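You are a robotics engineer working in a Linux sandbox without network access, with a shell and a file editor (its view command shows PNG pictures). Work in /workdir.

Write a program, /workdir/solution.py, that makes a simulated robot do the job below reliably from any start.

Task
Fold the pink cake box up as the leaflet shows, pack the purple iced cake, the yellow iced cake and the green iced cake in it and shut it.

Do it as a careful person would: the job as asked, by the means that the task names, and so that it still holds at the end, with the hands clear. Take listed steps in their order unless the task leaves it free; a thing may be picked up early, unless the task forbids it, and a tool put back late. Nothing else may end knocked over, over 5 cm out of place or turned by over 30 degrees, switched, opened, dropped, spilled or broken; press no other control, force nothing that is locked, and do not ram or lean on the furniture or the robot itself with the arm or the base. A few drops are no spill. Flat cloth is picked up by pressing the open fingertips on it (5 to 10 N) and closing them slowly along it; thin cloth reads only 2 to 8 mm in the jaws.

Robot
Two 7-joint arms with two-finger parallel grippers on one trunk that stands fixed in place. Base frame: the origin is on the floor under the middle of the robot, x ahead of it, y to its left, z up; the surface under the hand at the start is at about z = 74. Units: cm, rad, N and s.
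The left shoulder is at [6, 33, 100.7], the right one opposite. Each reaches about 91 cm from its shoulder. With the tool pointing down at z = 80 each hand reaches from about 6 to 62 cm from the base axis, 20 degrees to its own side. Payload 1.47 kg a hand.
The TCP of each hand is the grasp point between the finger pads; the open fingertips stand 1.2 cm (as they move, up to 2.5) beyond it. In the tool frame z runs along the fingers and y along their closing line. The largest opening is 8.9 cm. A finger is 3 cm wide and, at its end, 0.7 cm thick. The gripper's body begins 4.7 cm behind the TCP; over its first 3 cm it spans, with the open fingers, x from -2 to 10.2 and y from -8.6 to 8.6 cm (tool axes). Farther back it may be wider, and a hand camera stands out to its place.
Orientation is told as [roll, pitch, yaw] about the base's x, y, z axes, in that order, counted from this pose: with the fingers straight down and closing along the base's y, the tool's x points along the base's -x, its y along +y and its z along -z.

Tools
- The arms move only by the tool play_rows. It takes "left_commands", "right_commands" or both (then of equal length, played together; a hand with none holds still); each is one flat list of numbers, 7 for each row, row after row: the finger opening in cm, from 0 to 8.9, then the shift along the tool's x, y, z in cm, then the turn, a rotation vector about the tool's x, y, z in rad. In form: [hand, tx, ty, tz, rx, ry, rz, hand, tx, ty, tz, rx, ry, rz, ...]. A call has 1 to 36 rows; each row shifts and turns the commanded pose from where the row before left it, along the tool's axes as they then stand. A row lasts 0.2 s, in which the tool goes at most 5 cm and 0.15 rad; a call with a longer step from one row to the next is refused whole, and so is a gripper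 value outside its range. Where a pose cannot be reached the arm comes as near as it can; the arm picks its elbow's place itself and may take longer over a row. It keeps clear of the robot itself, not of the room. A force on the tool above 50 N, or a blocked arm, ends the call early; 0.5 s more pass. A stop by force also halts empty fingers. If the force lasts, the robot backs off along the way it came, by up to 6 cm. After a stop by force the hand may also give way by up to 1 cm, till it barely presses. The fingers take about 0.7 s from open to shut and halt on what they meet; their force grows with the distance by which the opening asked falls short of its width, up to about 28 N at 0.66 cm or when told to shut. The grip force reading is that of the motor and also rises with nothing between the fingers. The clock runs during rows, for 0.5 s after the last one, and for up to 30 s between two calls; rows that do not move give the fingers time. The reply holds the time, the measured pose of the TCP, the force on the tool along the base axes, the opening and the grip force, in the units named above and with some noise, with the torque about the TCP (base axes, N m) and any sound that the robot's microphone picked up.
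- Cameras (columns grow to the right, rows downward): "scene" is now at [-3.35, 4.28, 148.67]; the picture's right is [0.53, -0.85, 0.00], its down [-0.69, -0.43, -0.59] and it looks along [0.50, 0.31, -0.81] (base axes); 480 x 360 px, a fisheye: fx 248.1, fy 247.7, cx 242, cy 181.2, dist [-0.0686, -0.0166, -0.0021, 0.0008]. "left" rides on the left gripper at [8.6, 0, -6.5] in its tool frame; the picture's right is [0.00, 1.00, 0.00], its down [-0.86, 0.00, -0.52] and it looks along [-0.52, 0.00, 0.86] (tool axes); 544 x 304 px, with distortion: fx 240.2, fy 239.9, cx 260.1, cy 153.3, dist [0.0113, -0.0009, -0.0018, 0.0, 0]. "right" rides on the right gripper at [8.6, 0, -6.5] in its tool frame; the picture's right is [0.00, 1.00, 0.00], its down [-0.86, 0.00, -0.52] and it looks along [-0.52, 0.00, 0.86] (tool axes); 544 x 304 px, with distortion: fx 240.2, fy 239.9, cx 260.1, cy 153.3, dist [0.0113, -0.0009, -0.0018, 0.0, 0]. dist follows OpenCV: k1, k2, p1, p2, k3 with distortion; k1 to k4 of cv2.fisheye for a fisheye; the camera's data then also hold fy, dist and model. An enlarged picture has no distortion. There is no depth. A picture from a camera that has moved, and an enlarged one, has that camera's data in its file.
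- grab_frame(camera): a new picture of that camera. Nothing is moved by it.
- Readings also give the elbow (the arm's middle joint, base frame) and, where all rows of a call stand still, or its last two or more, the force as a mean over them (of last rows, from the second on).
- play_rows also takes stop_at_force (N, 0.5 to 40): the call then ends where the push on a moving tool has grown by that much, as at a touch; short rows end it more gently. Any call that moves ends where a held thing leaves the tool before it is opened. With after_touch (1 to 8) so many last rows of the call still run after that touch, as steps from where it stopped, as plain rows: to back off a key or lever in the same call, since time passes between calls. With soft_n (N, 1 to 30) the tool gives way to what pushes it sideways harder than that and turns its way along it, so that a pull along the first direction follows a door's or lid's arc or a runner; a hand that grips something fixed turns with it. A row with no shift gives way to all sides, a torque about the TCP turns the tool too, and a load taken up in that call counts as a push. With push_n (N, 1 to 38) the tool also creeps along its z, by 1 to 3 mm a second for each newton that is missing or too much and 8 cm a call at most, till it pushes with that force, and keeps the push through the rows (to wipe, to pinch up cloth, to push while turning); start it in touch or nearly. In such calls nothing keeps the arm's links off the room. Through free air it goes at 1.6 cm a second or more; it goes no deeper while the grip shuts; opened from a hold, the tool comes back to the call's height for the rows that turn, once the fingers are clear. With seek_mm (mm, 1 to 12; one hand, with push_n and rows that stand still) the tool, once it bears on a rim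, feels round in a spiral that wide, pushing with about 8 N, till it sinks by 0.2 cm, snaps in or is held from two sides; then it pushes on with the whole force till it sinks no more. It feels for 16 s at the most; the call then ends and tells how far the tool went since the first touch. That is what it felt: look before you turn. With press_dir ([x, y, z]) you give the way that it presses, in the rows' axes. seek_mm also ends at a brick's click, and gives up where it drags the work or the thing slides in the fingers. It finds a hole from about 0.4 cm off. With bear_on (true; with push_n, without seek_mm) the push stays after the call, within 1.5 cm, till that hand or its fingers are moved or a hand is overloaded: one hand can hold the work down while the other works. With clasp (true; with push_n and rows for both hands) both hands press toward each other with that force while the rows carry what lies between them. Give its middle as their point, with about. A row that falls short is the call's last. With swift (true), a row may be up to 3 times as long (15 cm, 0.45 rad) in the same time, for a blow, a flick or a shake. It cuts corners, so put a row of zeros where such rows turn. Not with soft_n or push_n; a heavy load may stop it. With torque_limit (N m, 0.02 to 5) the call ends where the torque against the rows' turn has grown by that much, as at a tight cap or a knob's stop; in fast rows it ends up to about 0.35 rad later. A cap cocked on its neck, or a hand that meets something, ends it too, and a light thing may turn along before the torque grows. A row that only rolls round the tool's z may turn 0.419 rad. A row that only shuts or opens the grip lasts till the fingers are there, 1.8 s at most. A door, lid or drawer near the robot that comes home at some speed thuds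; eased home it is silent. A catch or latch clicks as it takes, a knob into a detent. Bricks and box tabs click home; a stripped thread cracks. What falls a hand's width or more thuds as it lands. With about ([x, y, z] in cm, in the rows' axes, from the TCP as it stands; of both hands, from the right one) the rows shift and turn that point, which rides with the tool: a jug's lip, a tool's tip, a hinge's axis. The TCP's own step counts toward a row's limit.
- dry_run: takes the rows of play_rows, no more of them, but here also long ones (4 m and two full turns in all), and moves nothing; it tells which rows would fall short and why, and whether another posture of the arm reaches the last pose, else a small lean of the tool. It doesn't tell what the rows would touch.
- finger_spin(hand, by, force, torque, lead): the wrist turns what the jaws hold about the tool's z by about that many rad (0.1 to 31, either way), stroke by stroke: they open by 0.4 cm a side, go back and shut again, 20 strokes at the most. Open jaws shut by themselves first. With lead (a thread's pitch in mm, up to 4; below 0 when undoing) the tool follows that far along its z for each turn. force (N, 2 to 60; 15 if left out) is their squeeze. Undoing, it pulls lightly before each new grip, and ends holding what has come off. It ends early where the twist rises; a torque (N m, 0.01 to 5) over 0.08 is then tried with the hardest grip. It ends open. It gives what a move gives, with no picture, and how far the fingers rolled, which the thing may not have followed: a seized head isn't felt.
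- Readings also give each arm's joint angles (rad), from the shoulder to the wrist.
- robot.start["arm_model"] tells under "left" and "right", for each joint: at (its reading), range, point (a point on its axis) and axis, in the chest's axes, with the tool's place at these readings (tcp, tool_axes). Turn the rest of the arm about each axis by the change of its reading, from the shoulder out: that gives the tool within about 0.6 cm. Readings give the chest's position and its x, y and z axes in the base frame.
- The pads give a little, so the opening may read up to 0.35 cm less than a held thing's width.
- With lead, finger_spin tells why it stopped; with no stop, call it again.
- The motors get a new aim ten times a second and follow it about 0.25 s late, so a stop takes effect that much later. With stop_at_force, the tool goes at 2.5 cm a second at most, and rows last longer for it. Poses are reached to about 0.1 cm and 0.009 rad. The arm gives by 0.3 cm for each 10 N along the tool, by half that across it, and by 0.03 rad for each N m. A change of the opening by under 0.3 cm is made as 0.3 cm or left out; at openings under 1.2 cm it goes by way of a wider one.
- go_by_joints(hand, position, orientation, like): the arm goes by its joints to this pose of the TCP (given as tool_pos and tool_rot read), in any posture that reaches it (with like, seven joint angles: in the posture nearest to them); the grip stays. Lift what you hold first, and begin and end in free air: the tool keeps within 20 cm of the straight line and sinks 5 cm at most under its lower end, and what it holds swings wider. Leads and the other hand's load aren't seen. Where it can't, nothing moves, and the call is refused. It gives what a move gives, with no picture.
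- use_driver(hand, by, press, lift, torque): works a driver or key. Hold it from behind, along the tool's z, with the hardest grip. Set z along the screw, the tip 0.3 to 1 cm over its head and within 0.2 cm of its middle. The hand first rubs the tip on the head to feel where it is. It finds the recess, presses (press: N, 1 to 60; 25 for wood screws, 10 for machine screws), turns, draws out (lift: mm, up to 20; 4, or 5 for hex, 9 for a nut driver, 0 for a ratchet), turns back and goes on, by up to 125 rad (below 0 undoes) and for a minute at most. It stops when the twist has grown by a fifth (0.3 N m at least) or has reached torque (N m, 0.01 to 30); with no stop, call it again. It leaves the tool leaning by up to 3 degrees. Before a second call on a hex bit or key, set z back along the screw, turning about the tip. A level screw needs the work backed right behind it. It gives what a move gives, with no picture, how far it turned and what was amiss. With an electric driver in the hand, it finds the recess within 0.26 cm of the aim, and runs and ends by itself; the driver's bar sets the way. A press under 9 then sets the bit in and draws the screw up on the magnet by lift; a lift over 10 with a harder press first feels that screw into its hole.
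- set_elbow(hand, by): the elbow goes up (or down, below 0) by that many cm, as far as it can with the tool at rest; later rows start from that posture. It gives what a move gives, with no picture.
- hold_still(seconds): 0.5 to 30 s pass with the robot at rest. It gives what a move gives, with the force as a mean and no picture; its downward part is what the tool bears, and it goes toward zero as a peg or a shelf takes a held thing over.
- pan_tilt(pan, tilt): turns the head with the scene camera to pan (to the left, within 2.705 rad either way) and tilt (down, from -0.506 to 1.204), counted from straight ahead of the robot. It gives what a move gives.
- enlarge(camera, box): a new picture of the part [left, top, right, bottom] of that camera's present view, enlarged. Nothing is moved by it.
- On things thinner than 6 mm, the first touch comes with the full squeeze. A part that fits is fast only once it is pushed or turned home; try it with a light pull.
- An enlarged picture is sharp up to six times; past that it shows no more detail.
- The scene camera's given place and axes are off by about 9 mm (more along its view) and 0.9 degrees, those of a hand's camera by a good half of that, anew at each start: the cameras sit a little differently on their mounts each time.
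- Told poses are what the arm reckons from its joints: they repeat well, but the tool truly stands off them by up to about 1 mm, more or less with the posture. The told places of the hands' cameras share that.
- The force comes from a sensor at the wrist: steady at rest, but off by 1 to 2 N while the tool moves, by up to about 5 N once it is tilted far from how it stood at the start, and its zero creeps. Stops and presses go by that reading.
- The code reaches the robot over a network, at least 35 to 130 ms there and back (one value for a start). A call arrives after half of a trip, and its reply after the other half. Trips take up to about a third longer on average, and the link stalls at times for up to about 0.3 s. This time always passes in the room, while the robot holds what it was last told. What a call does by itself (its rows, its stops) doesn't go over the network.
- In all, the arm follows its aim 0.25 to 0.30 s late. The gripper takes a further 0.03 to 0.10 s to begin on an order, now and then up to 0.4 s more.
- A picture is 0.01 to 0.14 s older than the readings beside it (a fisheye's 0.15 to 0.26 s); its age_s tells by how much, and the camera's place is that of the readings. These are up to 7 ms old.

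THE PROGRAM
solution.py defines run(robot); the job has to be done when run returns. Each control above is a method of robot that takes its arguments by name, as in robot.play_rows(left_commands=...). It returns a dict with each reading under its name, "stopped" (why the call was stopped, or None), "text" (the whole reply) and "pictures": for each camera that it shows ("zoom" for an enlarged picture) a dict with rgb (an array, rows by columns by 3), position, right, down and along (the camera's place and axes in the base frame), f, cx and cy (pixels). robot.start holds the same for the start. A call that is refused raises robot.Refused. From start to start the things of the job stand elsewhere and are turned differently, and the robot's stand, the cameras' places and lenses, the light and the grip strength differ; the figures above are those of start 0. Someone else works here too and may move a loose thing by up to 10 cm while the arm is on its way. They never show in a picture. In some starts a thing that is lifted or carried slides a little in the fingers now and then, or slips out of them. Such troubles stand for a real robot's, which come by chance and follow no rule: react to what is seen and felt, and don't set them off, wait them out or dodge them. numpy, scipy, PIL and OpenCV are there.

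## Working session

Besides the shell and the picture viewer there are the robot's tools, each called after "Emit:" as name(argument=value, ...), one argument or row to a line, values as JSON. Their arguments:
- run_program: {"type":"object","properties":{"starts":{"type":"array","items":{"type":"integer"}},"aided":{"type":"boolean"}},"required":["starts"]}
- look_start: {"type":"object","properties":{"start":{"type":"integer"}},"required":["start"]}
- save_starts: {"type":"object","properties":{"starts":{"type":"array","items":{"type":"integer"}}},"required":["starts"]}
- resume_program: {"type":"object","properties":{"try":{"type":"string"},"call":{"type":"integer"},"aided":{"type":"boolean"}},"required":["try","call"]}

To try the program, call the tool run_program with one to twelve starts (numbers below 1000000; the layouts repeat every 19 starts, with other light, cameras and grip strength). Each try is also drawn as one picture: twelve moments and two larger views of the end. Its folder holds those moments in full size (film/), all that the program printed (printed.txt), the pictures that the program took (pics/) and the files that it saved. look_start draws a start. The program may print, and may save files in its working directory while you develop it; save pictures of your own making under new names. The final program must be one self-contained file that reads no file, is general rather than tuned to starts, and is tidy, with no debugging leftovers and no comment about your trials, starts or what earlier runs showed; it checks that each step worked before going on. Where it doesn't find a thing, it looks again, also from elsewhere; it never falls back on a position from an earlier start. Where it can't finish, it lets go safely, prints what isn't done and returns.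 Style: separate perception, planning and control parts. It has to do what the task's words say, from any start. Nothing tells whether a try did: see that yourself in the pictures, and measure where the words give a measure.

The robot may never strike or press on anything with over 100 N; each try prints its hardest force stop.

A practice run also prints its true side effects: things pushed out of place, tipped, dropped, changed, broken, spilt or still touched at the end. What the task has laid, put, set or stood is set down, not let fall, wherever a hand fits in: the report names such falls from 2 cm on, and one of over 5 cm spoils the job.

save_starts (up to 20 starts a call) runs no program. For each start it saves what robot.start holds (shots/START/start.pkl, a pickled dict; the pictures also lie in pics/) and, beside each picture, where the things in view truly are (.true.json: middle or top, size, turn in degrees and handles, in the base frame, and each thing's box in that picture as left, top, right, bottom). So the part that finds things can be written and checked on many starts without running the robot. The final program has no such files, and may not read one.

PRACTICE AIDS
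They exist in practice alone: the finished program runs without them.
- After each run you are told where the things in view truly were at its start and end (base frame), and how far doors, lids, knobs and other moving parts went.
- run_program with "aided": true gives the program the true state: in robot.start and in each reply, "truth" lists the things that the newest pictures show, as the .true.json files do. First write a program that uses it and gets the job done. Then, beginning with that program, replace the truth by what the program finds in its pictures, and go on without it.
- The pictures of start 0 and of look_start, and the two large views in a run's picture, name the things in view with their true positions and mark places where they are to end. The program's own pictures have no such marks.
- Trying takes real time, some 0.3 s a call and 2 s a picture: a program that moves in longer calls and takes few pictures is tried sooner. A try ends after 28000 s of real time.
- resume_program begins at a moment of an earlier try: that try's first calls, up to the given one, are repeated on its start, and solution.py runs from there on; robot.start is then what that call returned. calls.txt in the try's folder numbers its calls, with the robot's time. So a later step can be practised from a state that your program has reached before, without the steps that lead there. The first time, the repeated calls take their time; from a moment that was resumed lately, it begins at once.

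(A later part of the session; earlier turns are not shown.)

```bash
cd /workdir && cat src/p5.py
```

```text
# ======================================================================================================
# The job
# ======================================================================================================

class Job:
    ATTEMPTS = 6

    def __init__(self, robot):
        self.box = Box(Frame(45, 15, NOMINAL_TABLE))
        self.rig = Rig(robot, self.box)
        self.left, self.right = self.rig.hands[LEFT], self.rig.hands[RIGHT]
        self.table = self.goal = self.hold = None
        self.cakes = {}

    def steps(self):
        def folds(*names):
            return [(f'fold the {name}', self.fold, name) for name in names]

        return [('find the blank and the cakes', self.survey),
                ('slide the blank into place', self.place_blank),
                *folds('near side', 'far side', 'far back ear', 'near back ear', 'far front ear', 'near front ear'),
                ('raise the front wall', self.raise_front_wall),
                ('roll the inner wall over the ears', self.roll_inner_wall),
                *folds('near wing', 'far wing', 'flap'),
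                ('raise the back wall', self.raise_back_wall),
                *[(f'pack the {colour} cake', self.pack, colour) for colour in CAKES],
                ('shut the lid', self.shut_lid)]

    def run(self):
        steps = self.steps()
        while steps and self.persist(*steps[0]):
            steps.pop(0)
        print('Not done: ' + ', '.join(step[0] for step in steps) if steps else 'The box is folded, packed and shut.')

    def persist(self, title, action, *arguments):
        for _ in range(self.ATTEMPTS):
            try:
                action(*arguments)
                return True
            except Trouble as trouble:
                print(f'Could not {title}: {trouble}')
                self.stand_clear()
        return False

    # -------------------------------------------------------------------------------- hands at rest

    def other(self, hand):
        return self.left if hand is self.right else self.right

    def rest(self, hand):
        x, y, z = self.box.frame.to_world(MIDDLE)
        y = min(y + 25, self.rig.wall - 12) if hand is self.left else y - 33
        hand.jump(self.rig.local(vec(np.clip(x - 3, 36, 46), y, z + 18), stance(-180)))

    def pin(self, hold):
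        """Have the box held down in that way; returns the free hand."""
        holder = self.rig.hands[hold.side]
        if self.hold is not hold:
            self.unpin()
            self.rest(self.other(holder))
            holder.jump(Pose(hold.spot + 12 * UP, hold.rot, 0))
            self.locate(self.left, self.right)
            self.hold = hold
            holder.hold_down(hold)
        return self.other(holder)

    def unpin(self):
        if self.hold:
            holder = self.rig.hands[self.hold.side]
            self.rest(self.other(holder))
            self.hold = None
            holder.let_up()

    def stand_clear(self):
        """After trouble: let go of everything and draw both hands back."""
        first = self.other(self.rig.hands[self.hold.side]) if self.hold else self.left
        self.hold = None
        for hand in (first, self.other(first)):
            with suppress(Trouble):
                hand.withdraw()

    # ------------------------------------------------------------------------------------- looking

    def close_up(self):
        return self.rig.zoom(np.concatenate([slab[0] for slab in self.box.slabs().values()]))

    def locate(self, *hands):
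        """Bring the box's frame up to date, from the head camera and these hands' cameras."""
        def fits(reaches):
            for _ in range(3):
                before = self.box.frame
                share, length = fit_box(self.box, pictures, reaches=reaches)
                if self.box.frame.distance(before) < 0.4:
                    break
            return share > (0.4 if self.box.frame.distance(known) < 0.6 else 0.6) and length > 25

        pictures, known = [hand.look() for hand in hands] + [self.close_up()], self.box.frame
        if not fits((1.2, 0.5, 0.3)):
            self.box.frame, _ = search_box(self.rig.look(SCENE), self.box)
            pictures[-1] = self.close_up()
            if not fits((2.5, 1.2, 0.5, 0.3)):
                self.box.frame = known
                raise Trouble('the box is not where it was, and is not to be seen')
        return pictures

    def measure(self, name, pictures, lowest, highest):
        angle = measure_crease(self.box, pictures, name, lowest, highest)
        self.box.set_angle(name, angle)
        return angle

    def views(self, hand, *spots):
        """A picture for each (shift in y from the blank's middle, bearing of the camera)."""
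        pictures = []
        for shift, bearing in spots:
            target = self.box.frame.to_world(MIDDLE) + (0, shift, 0)
            hand.jump(self.rig.local(*view_pose(target, bearing, 25, hand.arm.shoulder)))
            pictures.append(hand.look())
        return pictures

    def calibrate(self, pictures):
        for picture in pictures:
            learn_cast(picture, self.box)
        share, length = fit_box(self.box, pictures, True, (3.5, 2, 1, 0.5, 0.3))
        if share < 0.75 or length < 150:
            raise Trouble('the pictures of the blank do not agree')

    def see_cake(self, colour, pictures, near, reach):
        """Note where the cake is; ovals that lie in front of the box's panels are print."""
        found = []
        for picture in pictures:
            for cake in find_cakes(picture, colour, near, reach):
                pixel = picture.project(cake.centre + ICING_HIGH * UP)[None, None]
                if self.in_tray(cake):
                    found += find_cakes(picture, colour, cake.centre, 6, ICING_IN_TRAY) or [cake]
                elif not covered(silhouette(picture, self.box), pixel).any():
                    found.append(cake)
        if found:
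            self.cakes[colour] = min(found, key=lambda cake: cake.misfit)
        return bool(found)

    def in_tray(self, cake):
        return bool(np.all(np.abs(self.box.frame.to_local(cake.centre)[:2]) < (HALF_WIDTH - 1.5, HALF_DEPTH - 1.5)))

    def search_cake(self, colour, pictures=()):
        """Look for a cake all over the table: with the head camera first, then with the hands' cameras."""
        middle = self.box.frame.to_world(MIDDLE)
        if self.see_cake(colour, [*pictures, self.rig.look(SCENE)], middle, 48):
            return
        for hand, shift in ((self.left, 25), (self.right, -25), (self.left, 12), (self.right, -10)):
            target = vec(middle[0], min(middle[1] + shift, self.rig.wall - 14), middle[2])
            hand.jump(self.rig.local(*view_pose(target, 0, 29, hand.arm.shoulder)))
            pictures = [hand.look(), self.rig.look(SCENE)]
            self.rest(hand)
            if self.see_cake(colour, pictures, middle, 48):
                return
        raise Trouble(f'the {colour} cake is not to be seen')

    # ------------------------------------------------------------------------------- getting ready

    def find_blank(self):
        for pan in (0.25, 0.7, -0.2):
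            self.rig.call('pan_tilt', pan=pan, tilt=0.95)
            self.rig.wait(0.5)
            picture = self.rig.look(SCENE)
            self.box.frame, score = search_box(picture, self.box)
            if score > 0.55:
                fit_box(self.box, [picture], reaches=(2, 1))
                return
            self.right.jump(self.rig.local(vec(40, -35, NOMINAL_TABLE + 28), stance(-180)))
        raise Trouble('the blank is not to be seen')

    def survey(self):
        """Find the blank, feel the table's height, calibrate the cameras on the blank and map the table."""
        self.find_blank()
        self.rest(self.right)
        self.left.jump(self.rig.local(self.box.frame.to_world(MIDDLE + 14 * UP), stance(-180), 0))
        self.left.touch(Pose(MIDDLE + 2.5 * UP), 5)
        touched = self.box.frame.to_world(self.left.pose(measured=True).tip)
        self.box.frame.origin[2] = touched[2] - 2 * HALF - 0.05
        self.left.shift(0, 0, 14)
        pictures = self.views(self.left, (0, 0), (0, -90), (16, -90)) + [self.rig.look(SCENE)]
        pictures += self.views(self.left, (-3, 90))
        self.calibrate(pictures + [self.close_up()])
        if np.any(np.abs(self.box.frame.to_local(touched) - MIDDLE) > (7.5, 19, 1)):
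            raise Trouble('the blank has moved')
        self.map_table(pictures)
        self.rest(self.left)
        pictures += self.views(self.right, (-8, 0), (-6, -90)) + [self.rig.look(SCENE)]
        self.rest(self.right)
        pictures += [self.rig.look(SCENE), self.close_up()]
        self.calibrate(pictures)
        for colour in CAKES:
            self.search_cake(colour, pictures)
        self.map_table(pictures)
        self.goal = work_frame(self.table, self.box.frame.origin[2])

    def map_table(self, pictures):
        for colour in CAKES:
            self.see_cake(colour, pictures, self.box.frame.to_world(MIDDLE), 48)
        self.table = Table(pictures, self.box, self.cakes.values())
        self.rig.wall = self.table.wall

    def place_blank(self):
        """Move the cakes out of the way, and slide the blank stroke by stroke to where it is folded."""
        for _ in range(16):
            self.rest(self.left)
            self.rest(self.right)
            self.locate(self.left, self.right)
            frames = slide_path(self.box.frame, self.goal, self.table)
            pictures = [self.rig.look(SCENE)]
            for colour in CAKES:
                self.see_cake(colour, pictures, self.box.frame.to_world(MIDDLE), 48)
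            in_the_way = [colour for colour in CAKES if not out_of_the_way(self.cakes[colour].centre, frames)]
            if in_the_way:
                for colour in in_the_way:
                    hand = self.hand_for(colour)
                    self.take(colour, hand)
                    self.park(colour, hand, frames)
            elif norm(self.box.frame.origin - self.goal.origin) > 1.2 or abs(wrap(self.box.frame.yaw)) > 4:
                self.slide(first_stroke(frames))
            else:
                pictures = self.views(self.left, (0, -90), (0, 90))
                self.rest(self.left)
                pictures += self.views(self.right, (-5, 180), (-5, 0))
                self.rest(self.right)
                return self.calibrate(pictures + [self.close_up()])
        raise Trouble('the blank does not get there')

    def slide(self, frames):
        """Press on the blank with a fingertip of each hand and take it through these frames."""
        spots = slide_spots(frames, self.rig.wall)
        paths = {hand: slide_poses(frames, spots[side], hand.arm.shoulder) for side, hand in self.rig.hands.items()}
        for hand, (first, *_) in paths.items():
            hand.jump(self.rig.local(first.tip + 10 * UP, first.rot, 0))
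        self.locate(self.left, self.right)
        if self.box.frame.distance(frames[0]) > 1.5:
            return
        for hand, path in paths.items():
            hand.touch(self.rig.local(path[0].tip + 1.5 * UP), 1.8)
            height = hand.pose().tip[2] - 0.3
            paths[hand] = [self.rig.local(pose.tip + height * UP, pose.rot) for pose in path]
        self.rig.move({hand: path[:1] for hand, path in paths.items()})
        self.rig.move(paths, stop_at_force=34)
        self.rig.move({hand: [Pose(hand.pose().tip + 7 * UP)] for hand in paths})
        self.box.frame = frames[-1]

    # ---------------------------------------------------------------------------------------- cakes

    def hand_for(self, colour):
        middle = self.box.frame.to_world(MIDDLE)
        return self.left if self.cakes[colour].centre[1] > middle[1] else self.right

    def surroundings(self, colour, hand):
        others = [cake for other, cake in self.cakes.items() if other != colour]
        return Surroundings(self.table, hand.arm.shoulder, self.box, others)

    def take(self, colour, hand):
        """Look at the cake from just above it, grip it gently and lift it."""
        for _ in range(6):
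            expected = self.cakes[colour]
            grasp = self.surroundings(colour, hand).grasp(expected)
            hand.jump(self.rig.local(*grasp.at(expected.centre + 8.5 * UP)))
            if not self.see_cake(colour, [hand.look()], expected.centre, 15):
                self.rest(hand)
                self.search_cake(colour)
                continue
            foot, twist = self.cakes[colour].centre, wrap(self.cakes[colour].yaw - expected.yaw, -90, 180)
            if norm(foot - expected.centre) > 1.5 or abs(twist) > 20:
                continue
            grasp = grasp._replace(yaw=grasp.yaw + twist)
            if not self.reach_round(colour, hand, grasp):
                hand.shift(0, 0, 8.5)
                continue
            hand.move(Pose(gap=grasp.shut), STAY, STAY, STAY)
            hand.grasp = grasp
            hand.shift(0, 0, OVER_WALL if self.in_tray(self.cakes[colour]) else CARRY, step=1.5)
            return self.check_held(colour, hand)
        raise Trouble(f'the {colour} cake does not keep still')

    def reach_round(self, colour, hand, grasp):
        """Lower the open fingers round the cake for as long as it is seen in its place."""
        foot = self.cakes[colour].centre
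        hand.move(self.rig.local(*grasp.at(foot + 2.5 * UP)), step=2)
        if not shows_cake(hand.look(), colour, foot):
            return False
        hand.come_down(self.rig.local(*grasp.at(foot)), force=2.5)
        return shows_cake(hand.look(), colour, foot)

    def check_held(self, colour, hand):
        squeeze, picture = hand.read('gripper_force'), hand.look()
        squeeze = max(squeeze, hand.read('gripper_force'))
        if squeeze < 0.4 or not shows_cake(picture, colour, self.box.frame.to_world(hand.foot())):
            raise Slipped(f'the {colour} cake is not in the hand')

    def set_down(self, colour, hand, foot):
        """Lower the cake to that place in the box's frame, let go, and see that it stands there."""
        self.check_held(colour, hand)
        hand.carry(foot + UP, step=1.2)
        grasp, hand.grasp = hand.grasp, None
        hand.move(Pose(foot + (grasp.height - 0.1) * UP), STAY, step=0.6)
        hand.move(Pose(gap=grasp.shut + 1.6), STAY, STAY, Pose(foot + 9 * UP))
        self.cakes[colour] = self.cakes[colour]._replace(centre=self.box.frame.to_world(foot * (1, 1, 0)))
        if not shows_cake(hand.look(), colour, self.box.frame.to_world(foot)):
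            raise Slipped(f'the {colour} cake is not where it was put')

    def park(self, colour, hand, frames):
        """Set the held cake down out of the way."""
        spot = self.surroundings(colour, hand).parking_spot(self.cakes[colour], hand.grasp, frames)
        foot = self.box.frame.to_local(spot)
        hand.carry(foot + hand.foot()[2] * UP)
        self.set_down(colour, hand, foot)

    def pack(self, colour):
        for hand in (self.left, self.right):
            self.rest(hand)
        self.locate(self.right)
        self.search_cake(colour)
        hand, slot, cake = self.hand_for(colour), SLOTS[CAKES.index(colour)], self.cakes[colour]
        askew = abs(wrap(cake.yaw - self.box.frame.yaw - 90, -90, 180))
        if np.all(np.abs(self.box.frame.to_local(cake.centre) - slot) < (0.4, 1.5, 1)) and askew < 12:
            return
        self.take(colour, hand)
        if not hand.grasp.fits_tray:
            self.park(colour, hand, [self.box.frame])
            self.take(colour, hand)
        if not hand.grasp.fits_tray:
            raise Trouble('there is no room to take it by its ends')
        route = route_to_slot(hand.foot(), slot, hand.side)
        hand.carry(*route[:2])
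        hand.jump(hand.pose()._replace(rot=stance(-180)))
        hand.carry(*route[2:])
        self.set_down(colour, hand, slot)
        hand.move(*[Pose(point * (1, 1, 0) + 12 * UP) for point in route[:0:-1]])

    # -------------------------------------------------------------------------------------- folding

    def fold(self, name):
        """Fold a side, ear, wing or the flap; bend it further if it springs back too far."""
        fold, is_ear = FOLDS[name], name.endswith('ear')
        hand, bend = self.pin(fold.hold), fold.bend
        for _ in range(2):
            (self.sweep_ear if is_ear else self.bend_over)(hand, name, fold._replace(bend=bend))
            self.box.set_angle(name, 0.58 * bend)
            angle = self.check_fold(hand, name)
            if angle >= fold.least:
                return
            bend += 6
        raise Trouble(f'it stands at {angle:.0f} degrees')

    def check_fold(self, hand, name):
        ears = [ear for ear, panel in PANELS.items() if panel.parent == name]
        for ear in ears:
            self.box.set_angle(ear, -20)
        pictures = self.locate(hand)
        angle = self.measure(name, pictures, -60 if name.endswith('ear') else 0, 106)
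        for ear in ears:
            self.measure(ear, pictures, -60, 30)
        return angle

    def prise(self, hand, lever, start, push, stages, back):
        """Raise a panel that lies flat or nearly, by the pad's friction on its edge, and let it sink back."""
        length, rise = lever.length, lever.length * sin(start)
        edge = length * cos(start) - 0.18 * rise
        idle = hand.touch(lever.at(length + 0.7, 0.7), 1.3, force=2)
        ground = lever.place(hand.pose(measured=True))[1] - 0.05

        def felt(a):
            return (hand.force() - idle) @ (lever.outward * cos(a) + UP * sin(a))

        hand.move(lever.at(length + 0.7, ground), lever.at(edge - 0.6, ground), step=0.4)
        hand.move(lever.at(edge - 0.6 - np.clip((push - 2 - felt(start)) / 16, 0, 0.5), ground), step=0.4)
        lever.hinge = lever.hinge + lever.outward * np.clip(lever.place(hand.pose(True))[0] + 0.15 - edge, -0.4, 0.4)
        radius, angle = length + lever.place(hand.pose())[0] - edge, start

        def on_arc(r, a):
            return lever.at(r * cos(a) - 0.18 * rise, ground + r * sin(a) - rise + 0.02 * np.clip(a - start, 0, 12))

        for stage in (stage for stage in stages if stage > start):
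            if felt(angle) < 2:
                raise Trouble('the edge slipped off the pad')
            radius -= np.clip((push - felt(angle)) / 16, -0.4, 0.4)
            hand.move(*[on_arc(radius, a) for a in np.linspace(angle, stage, 4)])
            angle = stage
        sinking = [on_arc(radius + (length - 0.1 - radius) * t ** 3, angle + (max(back, start) - angle) * t)
                   for t in np.linspace(0.1, 1, 10)]
        hand.move(*sinking, lever.at(length + 0.7, max(length * sin(back) - rise, ground + 0.15)),
                  lever.at(length + 0.7, ground + 0.15), step=0.6)

    def reach_for(self, hand, lever, name):
        """Bring the hand over a panel's edge and look; returns the angle at which the panel stands."""
        hand.jump(lever.at(lever.length + 0.7, 10))
        pictures = self.locate(hand)
        if name not in self.box.loose:
            self.box.set_angle(name, 0)
            return 0
        return self.measure(name, pictures, 0, 120)

    def bend_over(self, hand, name, fold):
        lever = Lever(name, fold.yaw)
        length, start = lever.length, self.reach_for(hand, lever, name)
        if start < 22:
            self.prise(hand, lever, start, 9 if name == 'flap' else 11, (6, 16, 30, 45, 60), 30)
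        else:
            hand.move(lever.at(length + 0.7, 0.5))
        aim = fold.bend + 4
        hand.move(*[lever.under_edge(a) for a in range(20, 81, 10)],
                  *[lever.on_face(a) for a in np.linspace(90, aim, 8)], step=0.8)
        for _ in range(5):
            out, up = lever.place(hand.pose(measured=True))
            lacking = fold.bend - wrap(heading(out, up - HALF), -90) - 0.5
            if lacking < 1.5 or norm(hand.force()) > 25:
                break
            aim += min(8, 1.3 * lacking)
            hand.move(lever.on_face(aim), step=0.3)
        self.rig.wait(fold.dwell)
        sprung = 0.6 * fold.bend
        hand.move(*[lever.on_face(a) for a in np.linspace(aim, sprung, 7)],
                  *[lever.at(length * cos(sprung) + 0.4, up) for up in (length + 0.3, 10)], step=0.8)

    def sweep_ear(self, hand, name, fold):
        def at(angle, gap=0, up=0):
            return ear_pose(name, fold.yaw, angle, gap, up)

        start = min(-35, self.box.angles[name] - 12)
        hand.jump(at(start, 0.6, 9))
        self.locate(hand)
        hand.move(at(start, 0.6))
        hand.move(*[at(a) for a in np.linspace(start, fold.bend, 14)], step=1.2)
        self.rig.wait(fold.dwell)
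        hand.move(*[at(a) for a in np.linspace(fold.bend, 80, 6)], at(80, up=9), step=1.5)

    def raise_front_wall(self):
        """Stand the front wall up with the inner wall on top of it; it springs back half way."""
        hand, lever = self.pin(FLOOR_BACK), Lever('front wall', -180, 9.15)
        start = self.reach_for(hand, lever, 'front wall')
        if start < 6:
            self.prise(hand, lever, start, 8.5, (4, 12, 22), 2)
        else:
            hand.move(lever.at(lever.length + 0.7, 0.5))
        ways = [lever.under_edge(a, np.interp(a, (40, 61), (0.3, 1)), np.interp(a, (30, 50), (0.55, 0)))
                for a in range(2, 81, 6)] + [lever.on_face(86), lever.on_face(92)]
        hand.move(*ways, STAY, STAY, step=0.8)
        hand.move(*ways[:7:-1], lever.at(6.9, 6.5), lever.at(6.9, 12), step=1)
        self.box.set_angle('front wall', 43)
        angle = self.measure('front wall', self.locate(hand), 0, 100)
        if angle < 30:
            raise Trouble(f'it stands at {angle:.0f} degrees')

    def square_sides(self, hand):
        """Nudge both sides upright, so that their ears lie low enough for the inner wall to pass."""
        for sign in (1, -1):
            above, beside, against = [Pose(vec(sign * x, -3, z), stance(-270), 0)
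                                      for x, z in ((10.9, 11), (10.9, 3.95), (9.05, 3.95))]
            hand.jump(above)
            hand.move(beside)
            hand.move(against, *[STAY] * 5, beside, step=0.6)
            hand.move(above)

    def squeeze_wall(self, hand):
        """Close the jaws on the rolled wall, lifting so that its tabs slide over the floor; regrip if they stall."""
        for _ in range(4):
            hand.move(squeeze(2.8, 1.3), STAY, squeeze(2.2, 1.3), STAY, STAY, squeeze(1.6, 1.7), STAY, STAY, step=0.4)
            for height in (2.1, 2.3, 2.5, 2.7):
                hand.move(squeeze(0.9, height)._replace(gap=0), *[STAY] * 5, step=0.4)
                if hand.read('grip_width') < 1.02:
                    return
            hand.move(squeeze(2.8, 2.4), STAY, STAY, step=0.4)

    def roll_inner_wall(self):
        """Tip the inner wall over the ears, straddle the wall and squeeze until the tabs click into the floor."""
        hand = self.pin(FLOOR_BACK)
        self.square_sides(hand)
        above, *approach = pushing_over()
        if 'inner wall' in self.box.loose:
            hand.jump(regaining_wall()[0], may_flip=False)
            if is_rolled(self.box, self.locate(hand)):
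                above, *approach = regaining_wall()
        hand.jump(above, may_flip=False)
        self.locate(hand)
        hand.move(approach[0])
        hand.move(*approach[1:5], step=0.6)
        self.box.set_angle('wall top', 45)
        self.box.set_angle('inner wall', 55)
        for way in approach[5:] + [straddle(89, 130, 2.55, 2.9), straddle(89, 145, 2.46, 2.8)]:
            hand.move(way, step=0.4, swing=0.06)
            if norm(hand.force()) > 27:
                raise Trouble('the wall jams')
        self.squeeze_wall(hand)
        for force in (27, 36):
            if self.rig.clicks < 2:
                hand.move(*[STAY] * 8, push_n=force)
        hand.shift(0, 0, 1, step=0.5)
        hand.move(Pose(gap=3), STAY, squeeze(3, 11), step=1)
        if self.rig.clicks < 2:
            raise Trouble('the tabs did not click home')
        for name, angle in TRAY.items():
            self.box.set_angle(name, angle, loose=False)

    def raise_back_wall(self):
        """With the tray held by its front wall, lift the lid by its flap and push the back wall upright."""
        self.unpin()
        left, right = self.left, self.right
        right.jump(Pose(vec(0, -6.33, 12), stance(-180), 3))
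        left.jump(Pose(vec(0, 24, 12), stance(-180), 3.6))
        self.locate(left, right)
        right.move(Pose(vec(0, -6.33, 12)), Pose(vec(0, -6.33, 2)), Pose(gap=0.9), Pose(gap=0), STAY, STAY)
        left.move(Pose(vec(0, 24, 12)), Pose(vec(0, 24, 1.6)))
        left.move(Pose(vec(0, 23.25, 1.6), gap=0), STAY, STAY, STAY, step=0.3)
        lifted = [lifting_flap(angle) for angle in range(0, 49, 6)]
        left.move(*lifted, *lifted[:1:-1], step=1.5)
        tip = left.pose().tip
        left.move(Pose(tip + (0, 0.4, 0), gap=3.6), STAY, Pose(tip + (0, 0.5, 5)))
        left.move(Pose(vec(0, 26.5, 11), stance(-180, 15, 90), 0), Pose(vec(0, 26.5, 2.5), stance(-180, 20, 90)),
                  Pose(vec(0, 24, 0.9), stance(-180, 28, 90)))
        pushes = [pushing_lid(wall, wall / 8) for wall in range(10, 91, 5)]
        left.move(*pushes, pushing_lid(90, 15), pushing_lid(90, 20), step=1.2)
        self.rig.wait(8)
        left.move(*pushes[:6:-1], Pose(vec(0, 22, 13), stance(-180, 30, 90)), Pose(vec(0, 26, 20), stance(-180)), step=1.2)
        right.move(Pose(gap=3), STAY, Pose(vec(0, -6.33, 12)))
        self.box.set_angle('back wall', 46)
        self.box.set_angle('lid', 6)
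        angle = self.measure('back wall', self.locate(right), 0, 100)
        if angle < 30:
            raise Trouble(f'it stands at {angle:.0f} degrees')

    def swing_lid(self):
        """With the tray held down by its front wall, push the lid over until its flap hangs above that wall."""
        left, right = self.left, self.right
        self.rest(left)
        right.jump(Pose(vec(0, -8, 12), stance(-180)))
        self.locate(right)
        wall_top = vec(0, -6.15, WALL + 2 * HALF + 0.57)
        right.jump(Pose(wall_top + (0, -2, 8), stance(-180, 62, -90), 0))
        right.touch(Pose(wall_top + 0.6 * UP), 1.5)
        right.press(8, -0.3 * UP)
        stroke = swinging_lid(bent=self.box.angles['lid'] > 20)
        self.box.set_angle('lid', 40)
        left.move(Pose(vec(0, 26, 18), gap=0), Pose(vec(0, 23, 13), stance(-180, 30, 90)), step=1.5)
        if left.move(*stroke, step=1.5, stop_at_force=18):
            raise Trouble('the lid catches')
        tip = right.pose().tip
        right.move(Pose(tip + (0, 0, 0.6)), Pose(tip + (0, -0.5, 1.1)), Pose(tip + (0, -3.5, 1.1)), step=0.4)
        right.update_aim(True)

    def tuck_flap(self, deeper):
        """Guide the flap in behind the inner wall while the lid comes down, and press the lid home.
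        Returns whether that went without a jam."""
        left, right = self.left, self.right
        right.move(guiding_flap(60, 60, 2.4, 1.2), step=1)
        right.move(*[guiding_flap(60, *at) for at in ((62, 2.9), (80, 2.7), (95, 2.5), (108, 2.4, -deeper))], step=0.6)
        stages = [*np.linspace((60, 108, 2.4, -deeper), (77, 118, 1.3, -deeper), 8), (79, 113, 0.95), (81, 106, 0.6)]
        self.rig.move({left: [pushing_lid(90, stage[0], 6.7) for stage in stages],
                       right: [guiding_flap(*stage) for stage in stages]})
        tip = right.pose().tip
        right.move(Pose(tip + (0, -3, 1)), Pose(tip + (0, -6, 6)), step=1.5)
        for lid in (85, 89, 92):
            if norm(left.force()) > 12:
                break
            left.move(pushing_lid(90, lid, 6.7), step=0.4)
        else:
            return True
        left.move(pushing_lid(90, 60, 6.7), step=0.6)
        return False

    def shut_lid(self):
        left, right = self.left, self.right
        self.swing_lid()
        if not any(self.tuck_flap(deeper) for deeper in (0, 0.3, 0.5)):
            raise Trouble('the lid jams')
        self.rig.wait(3)
        left.shift(0, 3, 8, step=1)
        self.rest(left)
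        right.jump(Pose(vec(0, -14, 16), stance(-180)))
        self.rig.wait(3)
        for name, angle in SHUT.items():
            self.box.set_angle(name, angle)
        angle = self.measure('lid', self.locate(right), 30, 100)
        if angle < 84:
            raise Trouble(f'it stands at {angle:.0f} degrees')
        self.rest(right)


def run(robot):
    Job(robot).run()
```

```bash
cd /workdir && cat src/p1.py src/p4.py; cat dev/logs.py; cat src/dbg.py
```

```text
"""Fold the pink cake box, pack the three iced cakes in it and shut it.

The flat blank is slid round until its front points to the robot's right. One hand then holds it down while
the other raises each panel and bends it past upright, so that it springs back to where it belongs.

Parts: geometry, perception, planning, control, the job. Lengths are in cm, angles in degrees.
Box frame: origin on the table under the middle of the floor, y toward the lid, z up.
"""
import re
from collections import namedtuple
from contextlib import suppress

import cv2
import numpy as np
from scipy.spatial.transform import Rotation

# ======================================================================================================
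# Geometry
# ======================================================================================================

LEFT, RIGHT, SCENE = 'left', 'right', 'scene'
CAKES = ('purple', 'yellow', 'green')
NOMINAL_TABLE = 74.0
HALF = 0.135            # half the card's thickness
WALL = 4.3              # height of the walls
HALF_WIDTH, HALF_DEPTH = 8.65, 6.65
LID = 12.3              # from the lid's hinge to its flap


class Trouble(Exception):
    """A step could not be done."""


def vec(*parts):
    return np.array(parts, float)


UP = vec(0, 0, 1)


def cos(angle):
    return np.cos(np.radians(angle))


def sin(angle):
    return np.sin(np.radians(angle))


def ray(angle):
    return vec(cos(angle), sin(angle))


def level(angle):
    return vec(cos(angle), sin(angle), 0)


def heading(x, y):
    return np.degrees(np.arctan2(y, x))


def wrap(angle, lowest=-180, period=360):
    return (angle - lowest) % period + lowest


def norm(v):
    return np.linalg.norm(v, axis=-1)


def turn(axis, angle):
    return Rotation.from_rotvec(np.radians(angle) * np.asarray(axis, float)).as_matrix()


class Frame:
    """A place and heading on the table."""

    def __init__(self, x, y, z, yaw=0.0):
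        self.origin, self.yaw, self.rot = vec(x, y, z), yaw, turn(UP, yaw)

    def to_world(self, points):
        return self.origin + np.asarray(points, float) @ self.rot.T

    def to_local(self, points):
        return (np.asarray(points, float) - self.origin) @ self.rot

    def distance(self, other):
        """How far a corner of the blank goes from one frame to the other, at the most."""
        return norm(self.to_world(BLANK) - other.to_world(BLANK)).max()


Panel = namedtuple('Panel', 'parent hinge outward outline')


def lay_out_blank():
    """The panels of the flat blank, parents first. 'near' is the -x half, 'far' the +x half."""
    def strip(name, parent, start, end, width, end_width=None):
        end_width = end_width or width
        panels[name] = Panel(parent, vec(0, start, 0), vec(0, np.sign(end - start), 0),
                             vec((-width, start, 0), (width, start, 0), (end_width, end, 0), (-end_width, end, 0)))

    def pair(name, parent, hinge, outward, outline):
        for half, sign in (('near ', -1), ('far ', 1)):
            mirror = vec(sign, 1, 1)
            panels[half + name] = Panel(parent if parent in panels else half + parent, vec(*hinge, 0) * mirror,
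                                        vec(*outward, 0) * mirror, vec(*[(*p, 0) for p in outline]) * mirror)

    panels = {}
    strip('floor', None, -HALF_DEPTH, HALF_DEPTH, HALF_WIDTH)
    strip('front wall', 'floor', -HALF_DEPTH, -10.95, 8.8)
    strip('wall top', 'front wall', -10.95, -11.6, 8.5)
    strip('inner wall', 'wall top', -11.6, -15.8, 8.3, 8.15)
    strip('back wall', 'floor', HALF_DEPTH, 10.95, 8.7)
    strip('lid', 'back wall', 10.95, 23.25, 8.25)
    strip('flap', 'lid', 23.25, 26.8, 7.7, 6.6)
    pair('side', 'floor', (HALF_WIDTH, 0), (1, 0), [(8.65, -6.4), (12.95, -6.4), (12.95, 6.4), (8.65, 6.4)])
    pair('front ear', 'side', (10.9, -6.4), (0, -1),
         [(9.0, -6.4), (12.8, -6.4), (12.8, -10.3), (12.1, -11.95), (9.0, -11.95)])
    pair('back ear', 'side', (10.9, 6.4), (0, 1), [(9.0, 6.4), (12.8, 6.4), (12.8, 9.9), (12.1, 11.3), (9.0, 11.3)])
    pair('wing', 'lid', (8.25, 19), (1, 0),
         [(8.25, 11.6), (9.6, 12.0), (10.9, 13.3), (11.75, 15.5), (11.75, 21.3), (8.25, 22.6)])
    return panels


PANELS = lay_out_blank()
BLANK = np.vstack([panel.outline for panel in PANELS.values()])
MIDDLE = (BLANK.min(0) + BLANK.max(0)) / 2
TRAY = {'near side': 90, 'far side': 90, 'near front ear': 90, 'far front ear': 90,
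        'front wall': 89, 'wall top': 81, 'inner wall': 98}
SHUT = {'back wall': 88, 'lid': 92, 'flap': 87}


def fold_up(angles):
    """For each panel the (rotation, shift) that takes its place on the blank to its place on the folded box."""
    placed = {'floor': (np.eye(3), HALF * UP)}
    for name, panel in PANELS.items():
        if panel.parent:
            rot, shift = placed[panel.parent]
            own = turn(np.cross(panel.outward, UP), angles[name])
            placed[name] = (rot @ own, shift + rot @ (panel.hinge - own @ panel.hinge))
    return placed


class Box:
    """What is known of the box: its frame, its crease angles, and which of those are only roughly known."""

    def __init__(self, frame):
        self.frame = frame
        self.angles = dict.fromkeys(PANELS, 0.0)
        self.loose = set()

    def set_angle(self, name, angle, loose=True):
        self.angles[name] = angle
        (self.loose.add if loose else self.loose.discard)(name)

    def is_firm(self, name):
        return name is None or (name not in self.loose and self.is_firm(PANELS[name].parent))

    def slabs(self, angles=None):
        """For each panel its two faces in the world: an array of (face, corner, xyz)."""
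        faces = vec(HALF, -HALF)[:, None, None] * UP
        return {name: self.frame.to_world((PANELS[name].outline + faces) @ rot.T + shift)
                for name, (rot, shift) in fold_up(angles or self.angles).items()}




# ======================================================================================================
# Control
# ======================================================================================================

class Slipped(Trouble):
    """What the hand carried has left it."""


class Rig:
    """The robot, with poses and forces told in the box's frame."""

    def __init__(self, robot, box):
        self.robot, self.box, self.readings = robot, box, robot.start
        self.clicks, self.wall = 0, np.inf
        self.cameras = {name: Camera(name) for name in (LEFT, RIGHT, SCENE)}
        self.hands = {side: Hand(self, side) for side in (LEFT, RIGHT)}
        self.overview = None

    @property
    def frame(self):
        return self.box.frame

    def local(self, tip, rot=None, gap=None):
        """A pose that is given in the world."""
        return Pose(self.frame.to_local(tip), None if rot is None else self.frame.rot.T @ rot, gap)

    def call(self, control, **arguments):
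        try:
            reply = getattr(self.robot, control)(**arguments)
        except self.robot.Refused as refusal:
            raise Trouble(f'{control} was refused: {refusal}') from None
        if 'left_tool_pos' in reply:
            self.readings = reply
        self.clicks += ''.join(re.findall(r'heard:.*', reply.get('text', ''))).count('click')
        return reply

    def wait(self, seconds):
        self.call('hold_still', seconds=seconds)

    def look(self, name):
        picture = Picture(self.call('grab_frame', camera=name)['pictures'][name], self.cameras[name])
        if name == SCENE:
            self.overview = picture
        return picture

    def zoom(self, points):
        """An enlarged picture from the head camera that holds these points of the world."""
        pixels, size = self.overview.project(points), vec(*self.overview.rgb.shape[1::-1])
        half = size / 2 * min(1, ((np.ptp(pixels, axis=0) + 24) / size).max())
        middle = np.clip((pixels.min(0) + pixels.max(0)) / 2, half, size - half)
        reply = self.call('enlarge', camera=SCENE, box=[*(middle - half).tolist(), *(middle + half).tolist()])
        return Picture(reply['pictures']['zoom'], self.cameras[SCENE])

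    def move(self, ways, step=4.0, swing=0.13, **options):
        """Take each hand through its way points. Returns True if that ended early at a touch."""
        paths = {hand: trace(hand.pose(), poses, step, swing) for hand, poses in ways.items()}
        count, done, restarts = max(map(len, paths.values())), 0, 0
        while done < count:
            rows = range(done, min(count, done + 36))
            commands = {hand.side + '_commands': hand.rows([path[min(i, len(path) - 1)] for i in rows])
                        for hand, path in paths.items()}
            stopped = self.call('play_rows', **commands, **options)['stopped']
            for hand in paths:
                hand.update_aim(bool(stopped) or 'push_n' in options)
            if not stopped:
                done = rows.stop
            elif 'as much as was asked' in stopped:
                return True
            elif 'held thing left' not in stopped or restarts > 4:
                raise Trouble(stopped)
            elif any(hand.grasp for hand in paths):
                raise Slipped(stopped)
            else:
                restarts += 1
                done += int(re.search(r'row (\d+)', stopped).group(1)) - 1
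        return False


class Hand:
    def __init__(self, rig, side):
        self.rig, self.side, self.arm = rig, side, Arm(rig.readings, side)
        self.aim, self.gap = self.tool(), min(8.9, self.read('grip_width'))
        self.grasp, self.strain = None, np.zeros(3)

    def read(self, name):
        return self.rig.readings[f'{self.side}_{name}']

    def tool(self):
        return vec(*self.read('tool_pos')), Rotation.from_euler('xyz', self.read('tool_rot')).as_matrix() @ POINTING_DOWN

    def force(self):
        return self.read('contact_force') @ self.rig.frame.rot

    def pose(self, measured=False):
        (tcp, rot), gap = (self.tool(), self.read('grip_width')) if measured else (self.aim, self.gap)
        return Pose(self.rig.frame.to_local(tcp + tip_length(gap) * rot[:, 2]), self.rig.frame.rot.T @ rot, gap)

    def tool_at(self, pose):
        frame = self.rig.frame
        tip, rot, gap = within_reach(Pose(frame.to_world(pose.tip), frame.rot @ pose.rot, pose.gap), self.arm.shoulder)
        return tip - tip_length(gap) * rot[:, 2], rot

    def rows(self, path):
        """The commands that take the aim along a path."""
        commands = []
        for pose in path:
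            (tcp, rot), self.aim = self.aim, self.tool_at(pose)
            self.gap = float(np.clip(pose.gap, 0, 8.9))
            commands += [self.gap, *((self.aim[0] - tcp) @ rot), *Rotation.from_matrix(rot.T @ self.aim[1]).as_rotvec()]
        return [float(number) for number in commands]

    def update_aim(self, lost):
        """After a stop, a press or a row that fell short, the robot goes on from where the tool is."""
        tcp, rot = self.tool()
        astray = norm(tcp - self.aim[0]) > 0.5 or Rotation.from_matrix(rot.T @ self.aim[1]).magnitude() > 0.04
        if lost or (astray and norm(self.force()) < 2.5):
            self.aim = tcp, rot

    def move(self, *ways, **options):
        return self.rig.move({self: ways}, **options)

    def shift(self, *offset, **options):
        self.move(Pose(self.pose().tip + offset), **options)

    def jump(self, pose, may_flip=True):
        """Go to a pose through free air, and over the lid if that stands in the way."""
        if pose.gap is not None and abs(pose.gap - self.gap) > 0.2:
            self.move(Pose(gap=pose.gap))
        start = self.pose().tip
        height = passing_height(self.rig.box, start, pose.tip)
        if height > start[2]:
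            self.shift(0, 0, height - start[2])
        self.swing(pose._replace(tip=vec(*pose.tip[:2], max(height, pose.tip[2]))), may_flip)
        if height > pose.tip[2]:
            self.move(pose)

    def swing(self, pose, may_flip):
        """Go to a pose by the joints, in a well-chosen posture. A flipped wrist cannot be stood upright."""
        tcp, rot = self.tool_at(pose._replace(gap=self.gap))
        if norm(tcp - self.aim[0]) < 1 and np.allclose(rot, self.aim[1], atol=0.05):
            self.move(pose)
            return
        joints = self.arm.posture(tcp, rot, self.read('joint angles'), self.rig.wall, may_flip)
        if joints is None:
            raise Trouble(f'the {self.side} hand does not reach')
        stopped = self.rig.call('go_by_joints', hand=self.side, position=tcp.tolist(), like=joints.tolist(),
                                orientation=Rotation.from_matrix(rot @ POINTING_DOWN).as_euler('xyz').tolist())['stopped']
        self.aim = tcp, rot
        self.update_aim(bool(stopped))
        if stopped:
            raise Trouble(stopped)

    def come_down(self, *ways, force=6):
        if self.move(*ways, step=0.5, stop_at_force=force):
            raise Trouble(f'the {self.side} hand came down on something')

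    def touch(self, pose, depth, force=3):
        """From a pose, go down until the fingers touch. Returns the force read before the touch."""
        self.come_down(pose, STAY, STAY)
        idle = self.force()
        if not self.move(Pose(pose.tip - depth * UP), step=0.2, stop_at_force=force):
            raise Trouble(f'the {self.side} hand touched nothing')
        return idle

    def press(self, force, shift=(0, 0, 0)):
        """Press straight down, and keep on pressing until this hand moves again."""
        pose = self.pose()
        self.move(Pose(pose.tip + shift), STAY, STAY, STAY, step=0.3, push_n=force, bear_on=True,
                  press_dir=(-UP @ pose.rot).tolist())

    def hold_down(self, hold, force=30):
        """Pin the box, and trim the sideways force so that it stays put when the other hand pushes."""
        self.jump(Pose(hold.spot + 12 * UP, hold.rot, 0))
        idle = self.touch(Pose(hold.spot + 1.5 * UP), 1.5)
        self.press(12)
        felt = self.force() - idle
        excess = felt[:2] * force / max(felt[2], 8) - hold.pull
        for _ in range(3):
            shift = vec(*excess, 0) / 16
            self.strain += shift
            self.press(force, shift)
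            excess = (self.force() - idle)[:2] - hold.pull
            if norm(excess) < 2:
                break

    def let_up(self):
        """Come off what the hand presses on without dragging it."""
        relaxed, self.strain = self.pose().tip - self.strain, np.zeros(3)
        self.move(Pose(relaxed + 1.4 * UP), Pose(relaxed + 4 * UP), step=0.7)
        self.update_aim(True)
        self.shift(*(5 * UP - 5 * self.pose().rot[:, 2]))

    def foot(self):
        """Where the foot of the carried cake is."""
        return self.pose().tip - self.grasp.height * UP

    def carry(self, *feet, step=2.5):
        self.move(*[Pose(foot + self.grasp.height * UP) for foot in feet], step=step)

    def withdraw(self):
        """Set down what the hand carries, let go, and back out along the fingers."""
        grasp, self.grasp = self.grasp, None
        if grasp and self.read('gripper_force') > 0.4:
            self.move(Pose(self.pose().tip * (1, 1, 0) + grasp.height * UP), step=0.3, stop_at_force=3)
        if grasp or (self.read('gripper_force') > 5 and self.read('grip_width') > 0.2):
            self.move(Pose(gap=min(8.9, self.read('grip_width') + 2)), STAY, STAY)
        if self.pose().tip[2] < 12:
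            self.let_up()

    def look(self):
        self.rig.wait(0.5)
        return self.rig.look(self.side)
import pickle,glob,sys,time
exec(''.join(open(f'/workdir/src/p{i}.py').read() for i in (1,2,3)))
np.set_printoptions(precision=2,suppress=True,linewidth=200)
def entries(pattern,kind=None):
    for f in sorted(glob.glob(f'/workdir/runs/{pattern}/**/log.pkl',recursive=True)):
        for e in pickle.load(open(f,'rb')):
            if kind in (None,e['kind']): e['run']=f.split('/')[3]; yield e
def unpack(e):
    box=Box(Frame(*e['frame'])); box.angles=dict(e['angles']); box.loose=set(e['loose']); cams={}; pics=[]
    for name,cast,err,d in e['pics']:
        c=cams.setdefault(name,Camera(name)); c.cast,c.error=cast.copy(),err.copy()
        pics.append(Picture({**d,'rgb':cv2.imdecode(d['rgb'],1)},c))
    return box,pics
def tile(ims,cols,w,out='/tmp/a.png',labels=None):
    ims=[cv2.resize(np.clip(i,0,255).astype('u1'),(w,int(w*i.shape[0]/i.shape[1])),interpolation=cv2.INTER_AREA if i.shape[1]>w else cv2.INTER_CUBIC) for i in ims]; h=max(i.shape[0] for i in ims)
    ims=[np.pad(i,((0,h-i.shape[0]),(0,0),(0,0))) for i in ims]
    for i,l in zip(ims,labels or []): cv2.putText(i,l,(3,12),0,0.42,(255,255,0))
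    while len(ims)%cols: ims.append(ims[0]*0)
    cv2.imwrite(out,np.vstack([np.hstack(ims[i:i+cols]) for i in range(0,len(ims),cols)])[...,::-1])


# ---- DEBUG (not part of the final program)
import pickle, base64, zlib, time, traceback, sys
_print=print; _t=open('trace.txt','w',buffering=1) if __name__!='__main__' else None; _f=open('dbg.txt','w',buffering=1) if __name__!='__main__' else None
def print(*a,**k):
    _print(*a,**{**k,'file':_f})
    if str(a[0]).startswith(('Could','Not done','The box','END')): _print(*a)
np.set_printoptions(precision=2, suppress=True, linewidth=200)
TN={'near side':'left side','far side':'right side','near front ear':'left front ear','far front ear':'right front ear','near back ear':'left back ear','far back ear':'right back ear','near wing':'left lid wing','far wing':'right lid wing','flap':'lid flap'}
AB={'right side':'RS','left side':'LS','right front ear':'RFE','left front ear':'LFE','right back ear':'RBE','left back ear':'LBE','front wall':'FW','wall top':'WT','inner wall':'IW','back wall':'BW','lid':'LID','left lid wing':'LW','right lid wing':'RW','lid flap':'FL'}
G={'n':0,'truth':{},'job':None,'fit':None,'log':[]}
def T(): return f"[{G['n']} {G['job'].rig.readings['time']:.0f}s]"
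def angs(only=None): return ' '.join(f"{v}={G['truth'][k]['now']:.0f}" for k,v in AB.items() if k in G['truth'] and (not only or v in only.split()) and abs(G['truth'][k]['now'])>0.5)
def boxerr(f):
    t=G['truth'].get('pink cake box')
    return f"at {f.origin} {f.yaw:.1f}"+(f" err {f.origin[:2]-t['centre'][:2]} {wrap(f.yaw-t['yaw']):.1f}" if t else '')
_call=Rig.call
def call(self,control,**a):
    G['n']+=1; r=_call(self,control,**a)
    for t in r.get('truth') or []: G['truth'][t['name'].replace('pink cake box ','')]=t
    for ln in r.get('text','').split('\n'):
        if 'heard' in ln: print('   ',T(),ln)
    if r.get('stopped') and 'as much as was asked' not in r['stopped']: print('    STOP',T(),r['stopped'])
    for h in (LEFT,RIGHT):
        if h+'_contact_force' in r and norm(r[h+'_contact_force'])>40: print('    FORCE',T(),h,r[h+'_contact_force'])
    if control=='play_rows':
        for h in (LEFT,RIGHT):
            if h+'_commands' in a:
                H=self.hands[h]; m=H.pose(True); _print(T(),h[0],len(a[h+'_commands'])//7,m.tip,'d',m.tip-H.pose().tip,'g',round(m.gap,2),H.read('gripper_force'),'F',H.force(),'|',angs(TRACE),'|',np.array(H.read('joint angles')),H.read('elbow'),file=_t)
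    if control in('play_rows','go_by_joints') and r['left_elbow'][1]>self.wall-13 and ('left_commands' in a or a.get('hand')==LEFT): print('    ELBOW',T(),control[0],len(a.get('left_commands',[]))//7,r['left_elbow'],round(self.wall),np.array(r['left_joint angles']))
    if control=='go_by_joints':
        e=np.abs(np.array(r[a['hand']+'_joint angles'])-a['like']).max()
        if e>0.5: print('    posture',T(),np.array(a['like']),r[a['hand']+'_joint angles'])
    return r
Rig.call=call
_ua=Hand.update_aim
def ua(self,lost):
    a=self.aim; _ua(self,lost)
    if not lost and self.aim is not a: print('    SHORT',T(),self.side,self.aim[0]-a[0],round(Rotation.from_matrix(a[1].T@self.aim[1]).magnitude(),3),self.read('joint angles'))
Hand.update_aim=ua
def record(kind,box,pictures,**k):
    if KEEP: G['log'].append(dict(kind=kind,n=G['n'],frame=(*box.frame.origin,box.frame.yaw),angles=dict(box.angles),loose=set(box.loose),truth=dict(G['truth']),
        pics=[(p.camera.name,p.camera.cast.copy(),p.camera.error.copy(),{**p.data,'rgb':cv2.imencode('.png',np.asarray(p.data['rgb']))[1]}) for p in pictures],**k))
_fit=fit_box
def fit_box(box,pictures,calibrate=False,reaches=(1.2,0.5,0.3)):
    record('fit',box,pictures,calibrate=calibrate,reaches=reaches)
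    r=_fit(box,pictures,calibrate,reaches); print('    fit',T(),''.join(p.camera.name[0] for p in pictures),f'{r[0]:.2f}/{r[1]}',boxerr(box.frame))
    if calibrate: print('      ',*[f"{c.name[0]} {np.degrees(c.error[:3])} {c.error[3:]} {c.cast}" for c in G['job'].rig.cameras.values()])
    return r
_mc=measure_crease
def measure_crease(box,pictures,name,lo,hi):
    record('crease',box,pictures,name=name,lo=lo,hi=hi)
    a=_mc(box,pictures,name,lo,hi); t=G['truth'].get(TN.get(name,name)); print('    crease',name,a,'true',t and t['now']); return a
measure_crease=measure_crease
_sc=Job.see_cake
def sc(self,colour,pictures,near,reach):
    record('cake',self.box,pictures if reach<20 or colour=='purple' else [],colour=colour,near=near,reach=reach)
    r=_sc(self,colour,pictures,near,reach); c=self.cakes.get(colour); t=G['truth'].get(colour+' iced cake')
    if not r or reach<20 or (t and norm(c.centre[:2]-t['centre'][:2])>1): print('    cake',T(),colour,len(pictures),*((c.centre[:2],round(c.yaw),round(c.misfit,2)) if r else ('NONE',)),*(('err',c.centre[:2]-t['centre'][:2],round(wrap(c.yaw-t['yaw'],-90,180)),t['tilt']) if r and t else (t and t['centre'],)))
    return r
Job.see_cake=sc
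_is=shows_cake
def shows_cake(picture,colour,point):
    record('share',G['job'].box,[picture],colour=colour,point=point)
    r=_is(picture,colour,point); t=G['truth'].get(colour+' iced cake'); print('    share',T(),colour,int(r),*((t['centre']-point,t['yaw'],t['tilt']) if t else ()),[G['job'].rig.readings[h+'_gripper_force'] for h in (LEFT,RIGHT)]); return r
_mt=Job.map_table
def mt(self,pictures):
    record('table',self.box,pictures); _mt(self,pictures); t=self.table; print('    table',vec(t.front,t.far,t.right,t.left))
Job.map_table=mt
_hd=Hand.hold_down
def hd(self,*a,**k): _hd(self,*a,**k); print('    hold',T(),self.force(),self.strain)
Hand.hold_down=hd
_touch=Hand.touch
def touch(self,*a,**k):
    r=_touch(self,*a,**k)
    if VERBOSE: print('    touch',T(),self.side[0],self.pose(True).tip,self.force()-r)
    return r
Hand.touch=touch
def state(job):
    r=job.rig
    return base64.b64encode(zlib.compress(pickle.dumps(dict(n=G['n'],start={k:START[k] for k in('arm_model','chest position','chest axes')},frame=(*job.box.frame.origin,job.box.frame.yaw),angles=job.box.angles,loose=job.box.loose,
        cams={k:vars(c) for k,c in r.cameras.items()},wall=r.wall,hands={k:(h.aim,h.gap,h.strain) for k,h in r.hands.items()},readings={k:v for k,v in r.readings.items() if k not in('pictures','truth','arm_model')},
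        cakes={k:tuple(c) for k,c in job.cakes.items()},goal=job.goal and tuple(job.goal.origin),hold=[k for k,v in globals().items() if v is job.hold and v is not None],
        table=job.table and {**vars(job.table),'grid':job.table.grid[::4,::4].astype('f4'),'room':job.table.room[::4,::4].round(1).astype('f2')},overview=r.overview and {**r.overview.data,'rgb':None})))).decode()
def restore(robot,s):
    s=pickle.loads(zlib.decompress(base64.b64decode(s))); robot.start={**s['readings'],**s['start']}; job=Job(robot); r=job.rig; G['n']=s['n']
    job.box.frame=Frame(*s['frame']); job.box.angles=s['angles']; job.box.loose=s['loose']; r.wall=s['wall']
    for k,c in s['cams'].items(): vars(r.cameras[k]).update(c)
    for k,h in s['hands'].items(): r.hands[k].aim,r.hands[k].gap,r.hands[k].strain=h
    job.cakes={k:Cake(*c) for k,c in s['cakes'].items()}; job.goal=s['goal'] and Frame(*s['goal']); job.hold=globals()[s['hold'][0]] if s['hold'] else None
    if s['table']:
        job.table=Table.__new__(Table); vars(job.table).update(s['table'])
        for k in('grid','room'): setattr(job.table,k,getattr(job.table,k).astype(float).repeat(4,0).repeat(4,1))
    if s['overview']: r.overview=Picture({**s['overview'],'rgb':np.zeros((360,480,3),'u1')},r.cameras[SCENE])
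    return job
def run(robot):
    global START
    STATE=STATES and min(STATES,key=lambda s:abs(pickle.loads(zlib.decompress(base64.b64decode(s)))['readings']['time']-robot.start['time']))
    job=restore(robot,STATE) if STATE else Job(robot); START=robot.start; G['job']=job; t0=time.time()
    steps=job.steps(); persist=job.persist; Job.ATTEMPTS=TRIES
    def p(title,*a):
        i=[s[0] for s in steps].index(title); open(f'state{i}.txt','w').write(state(job))
        print(f'STEP {i}',T(),title,f'real {time.time()-t0:.0f} cpu {time.process_time():.0f}'); r=persist(title,*a); print('   =',angs()); return r
    job.persist=p; job.steps=lambda: steps[FIRST:LAST]
    try: (EXTRA(job) if EXTRA else job.run())
    except Exception: traceback.print_exc(file=sys.stdout); traceback.print_exc(file=_f)
    print('END',T(),f'real {time.time()-t0:.0f}')
    if KEEP: pickle.dump(G['log'],open('log.pkl','wb'))
STATES=[]; TRACE=None; FIRST=0; LAST=None; KEEP=True; VERBOSE=True; TRIES=Job.ATTEMPTS; EXTRA=None
```

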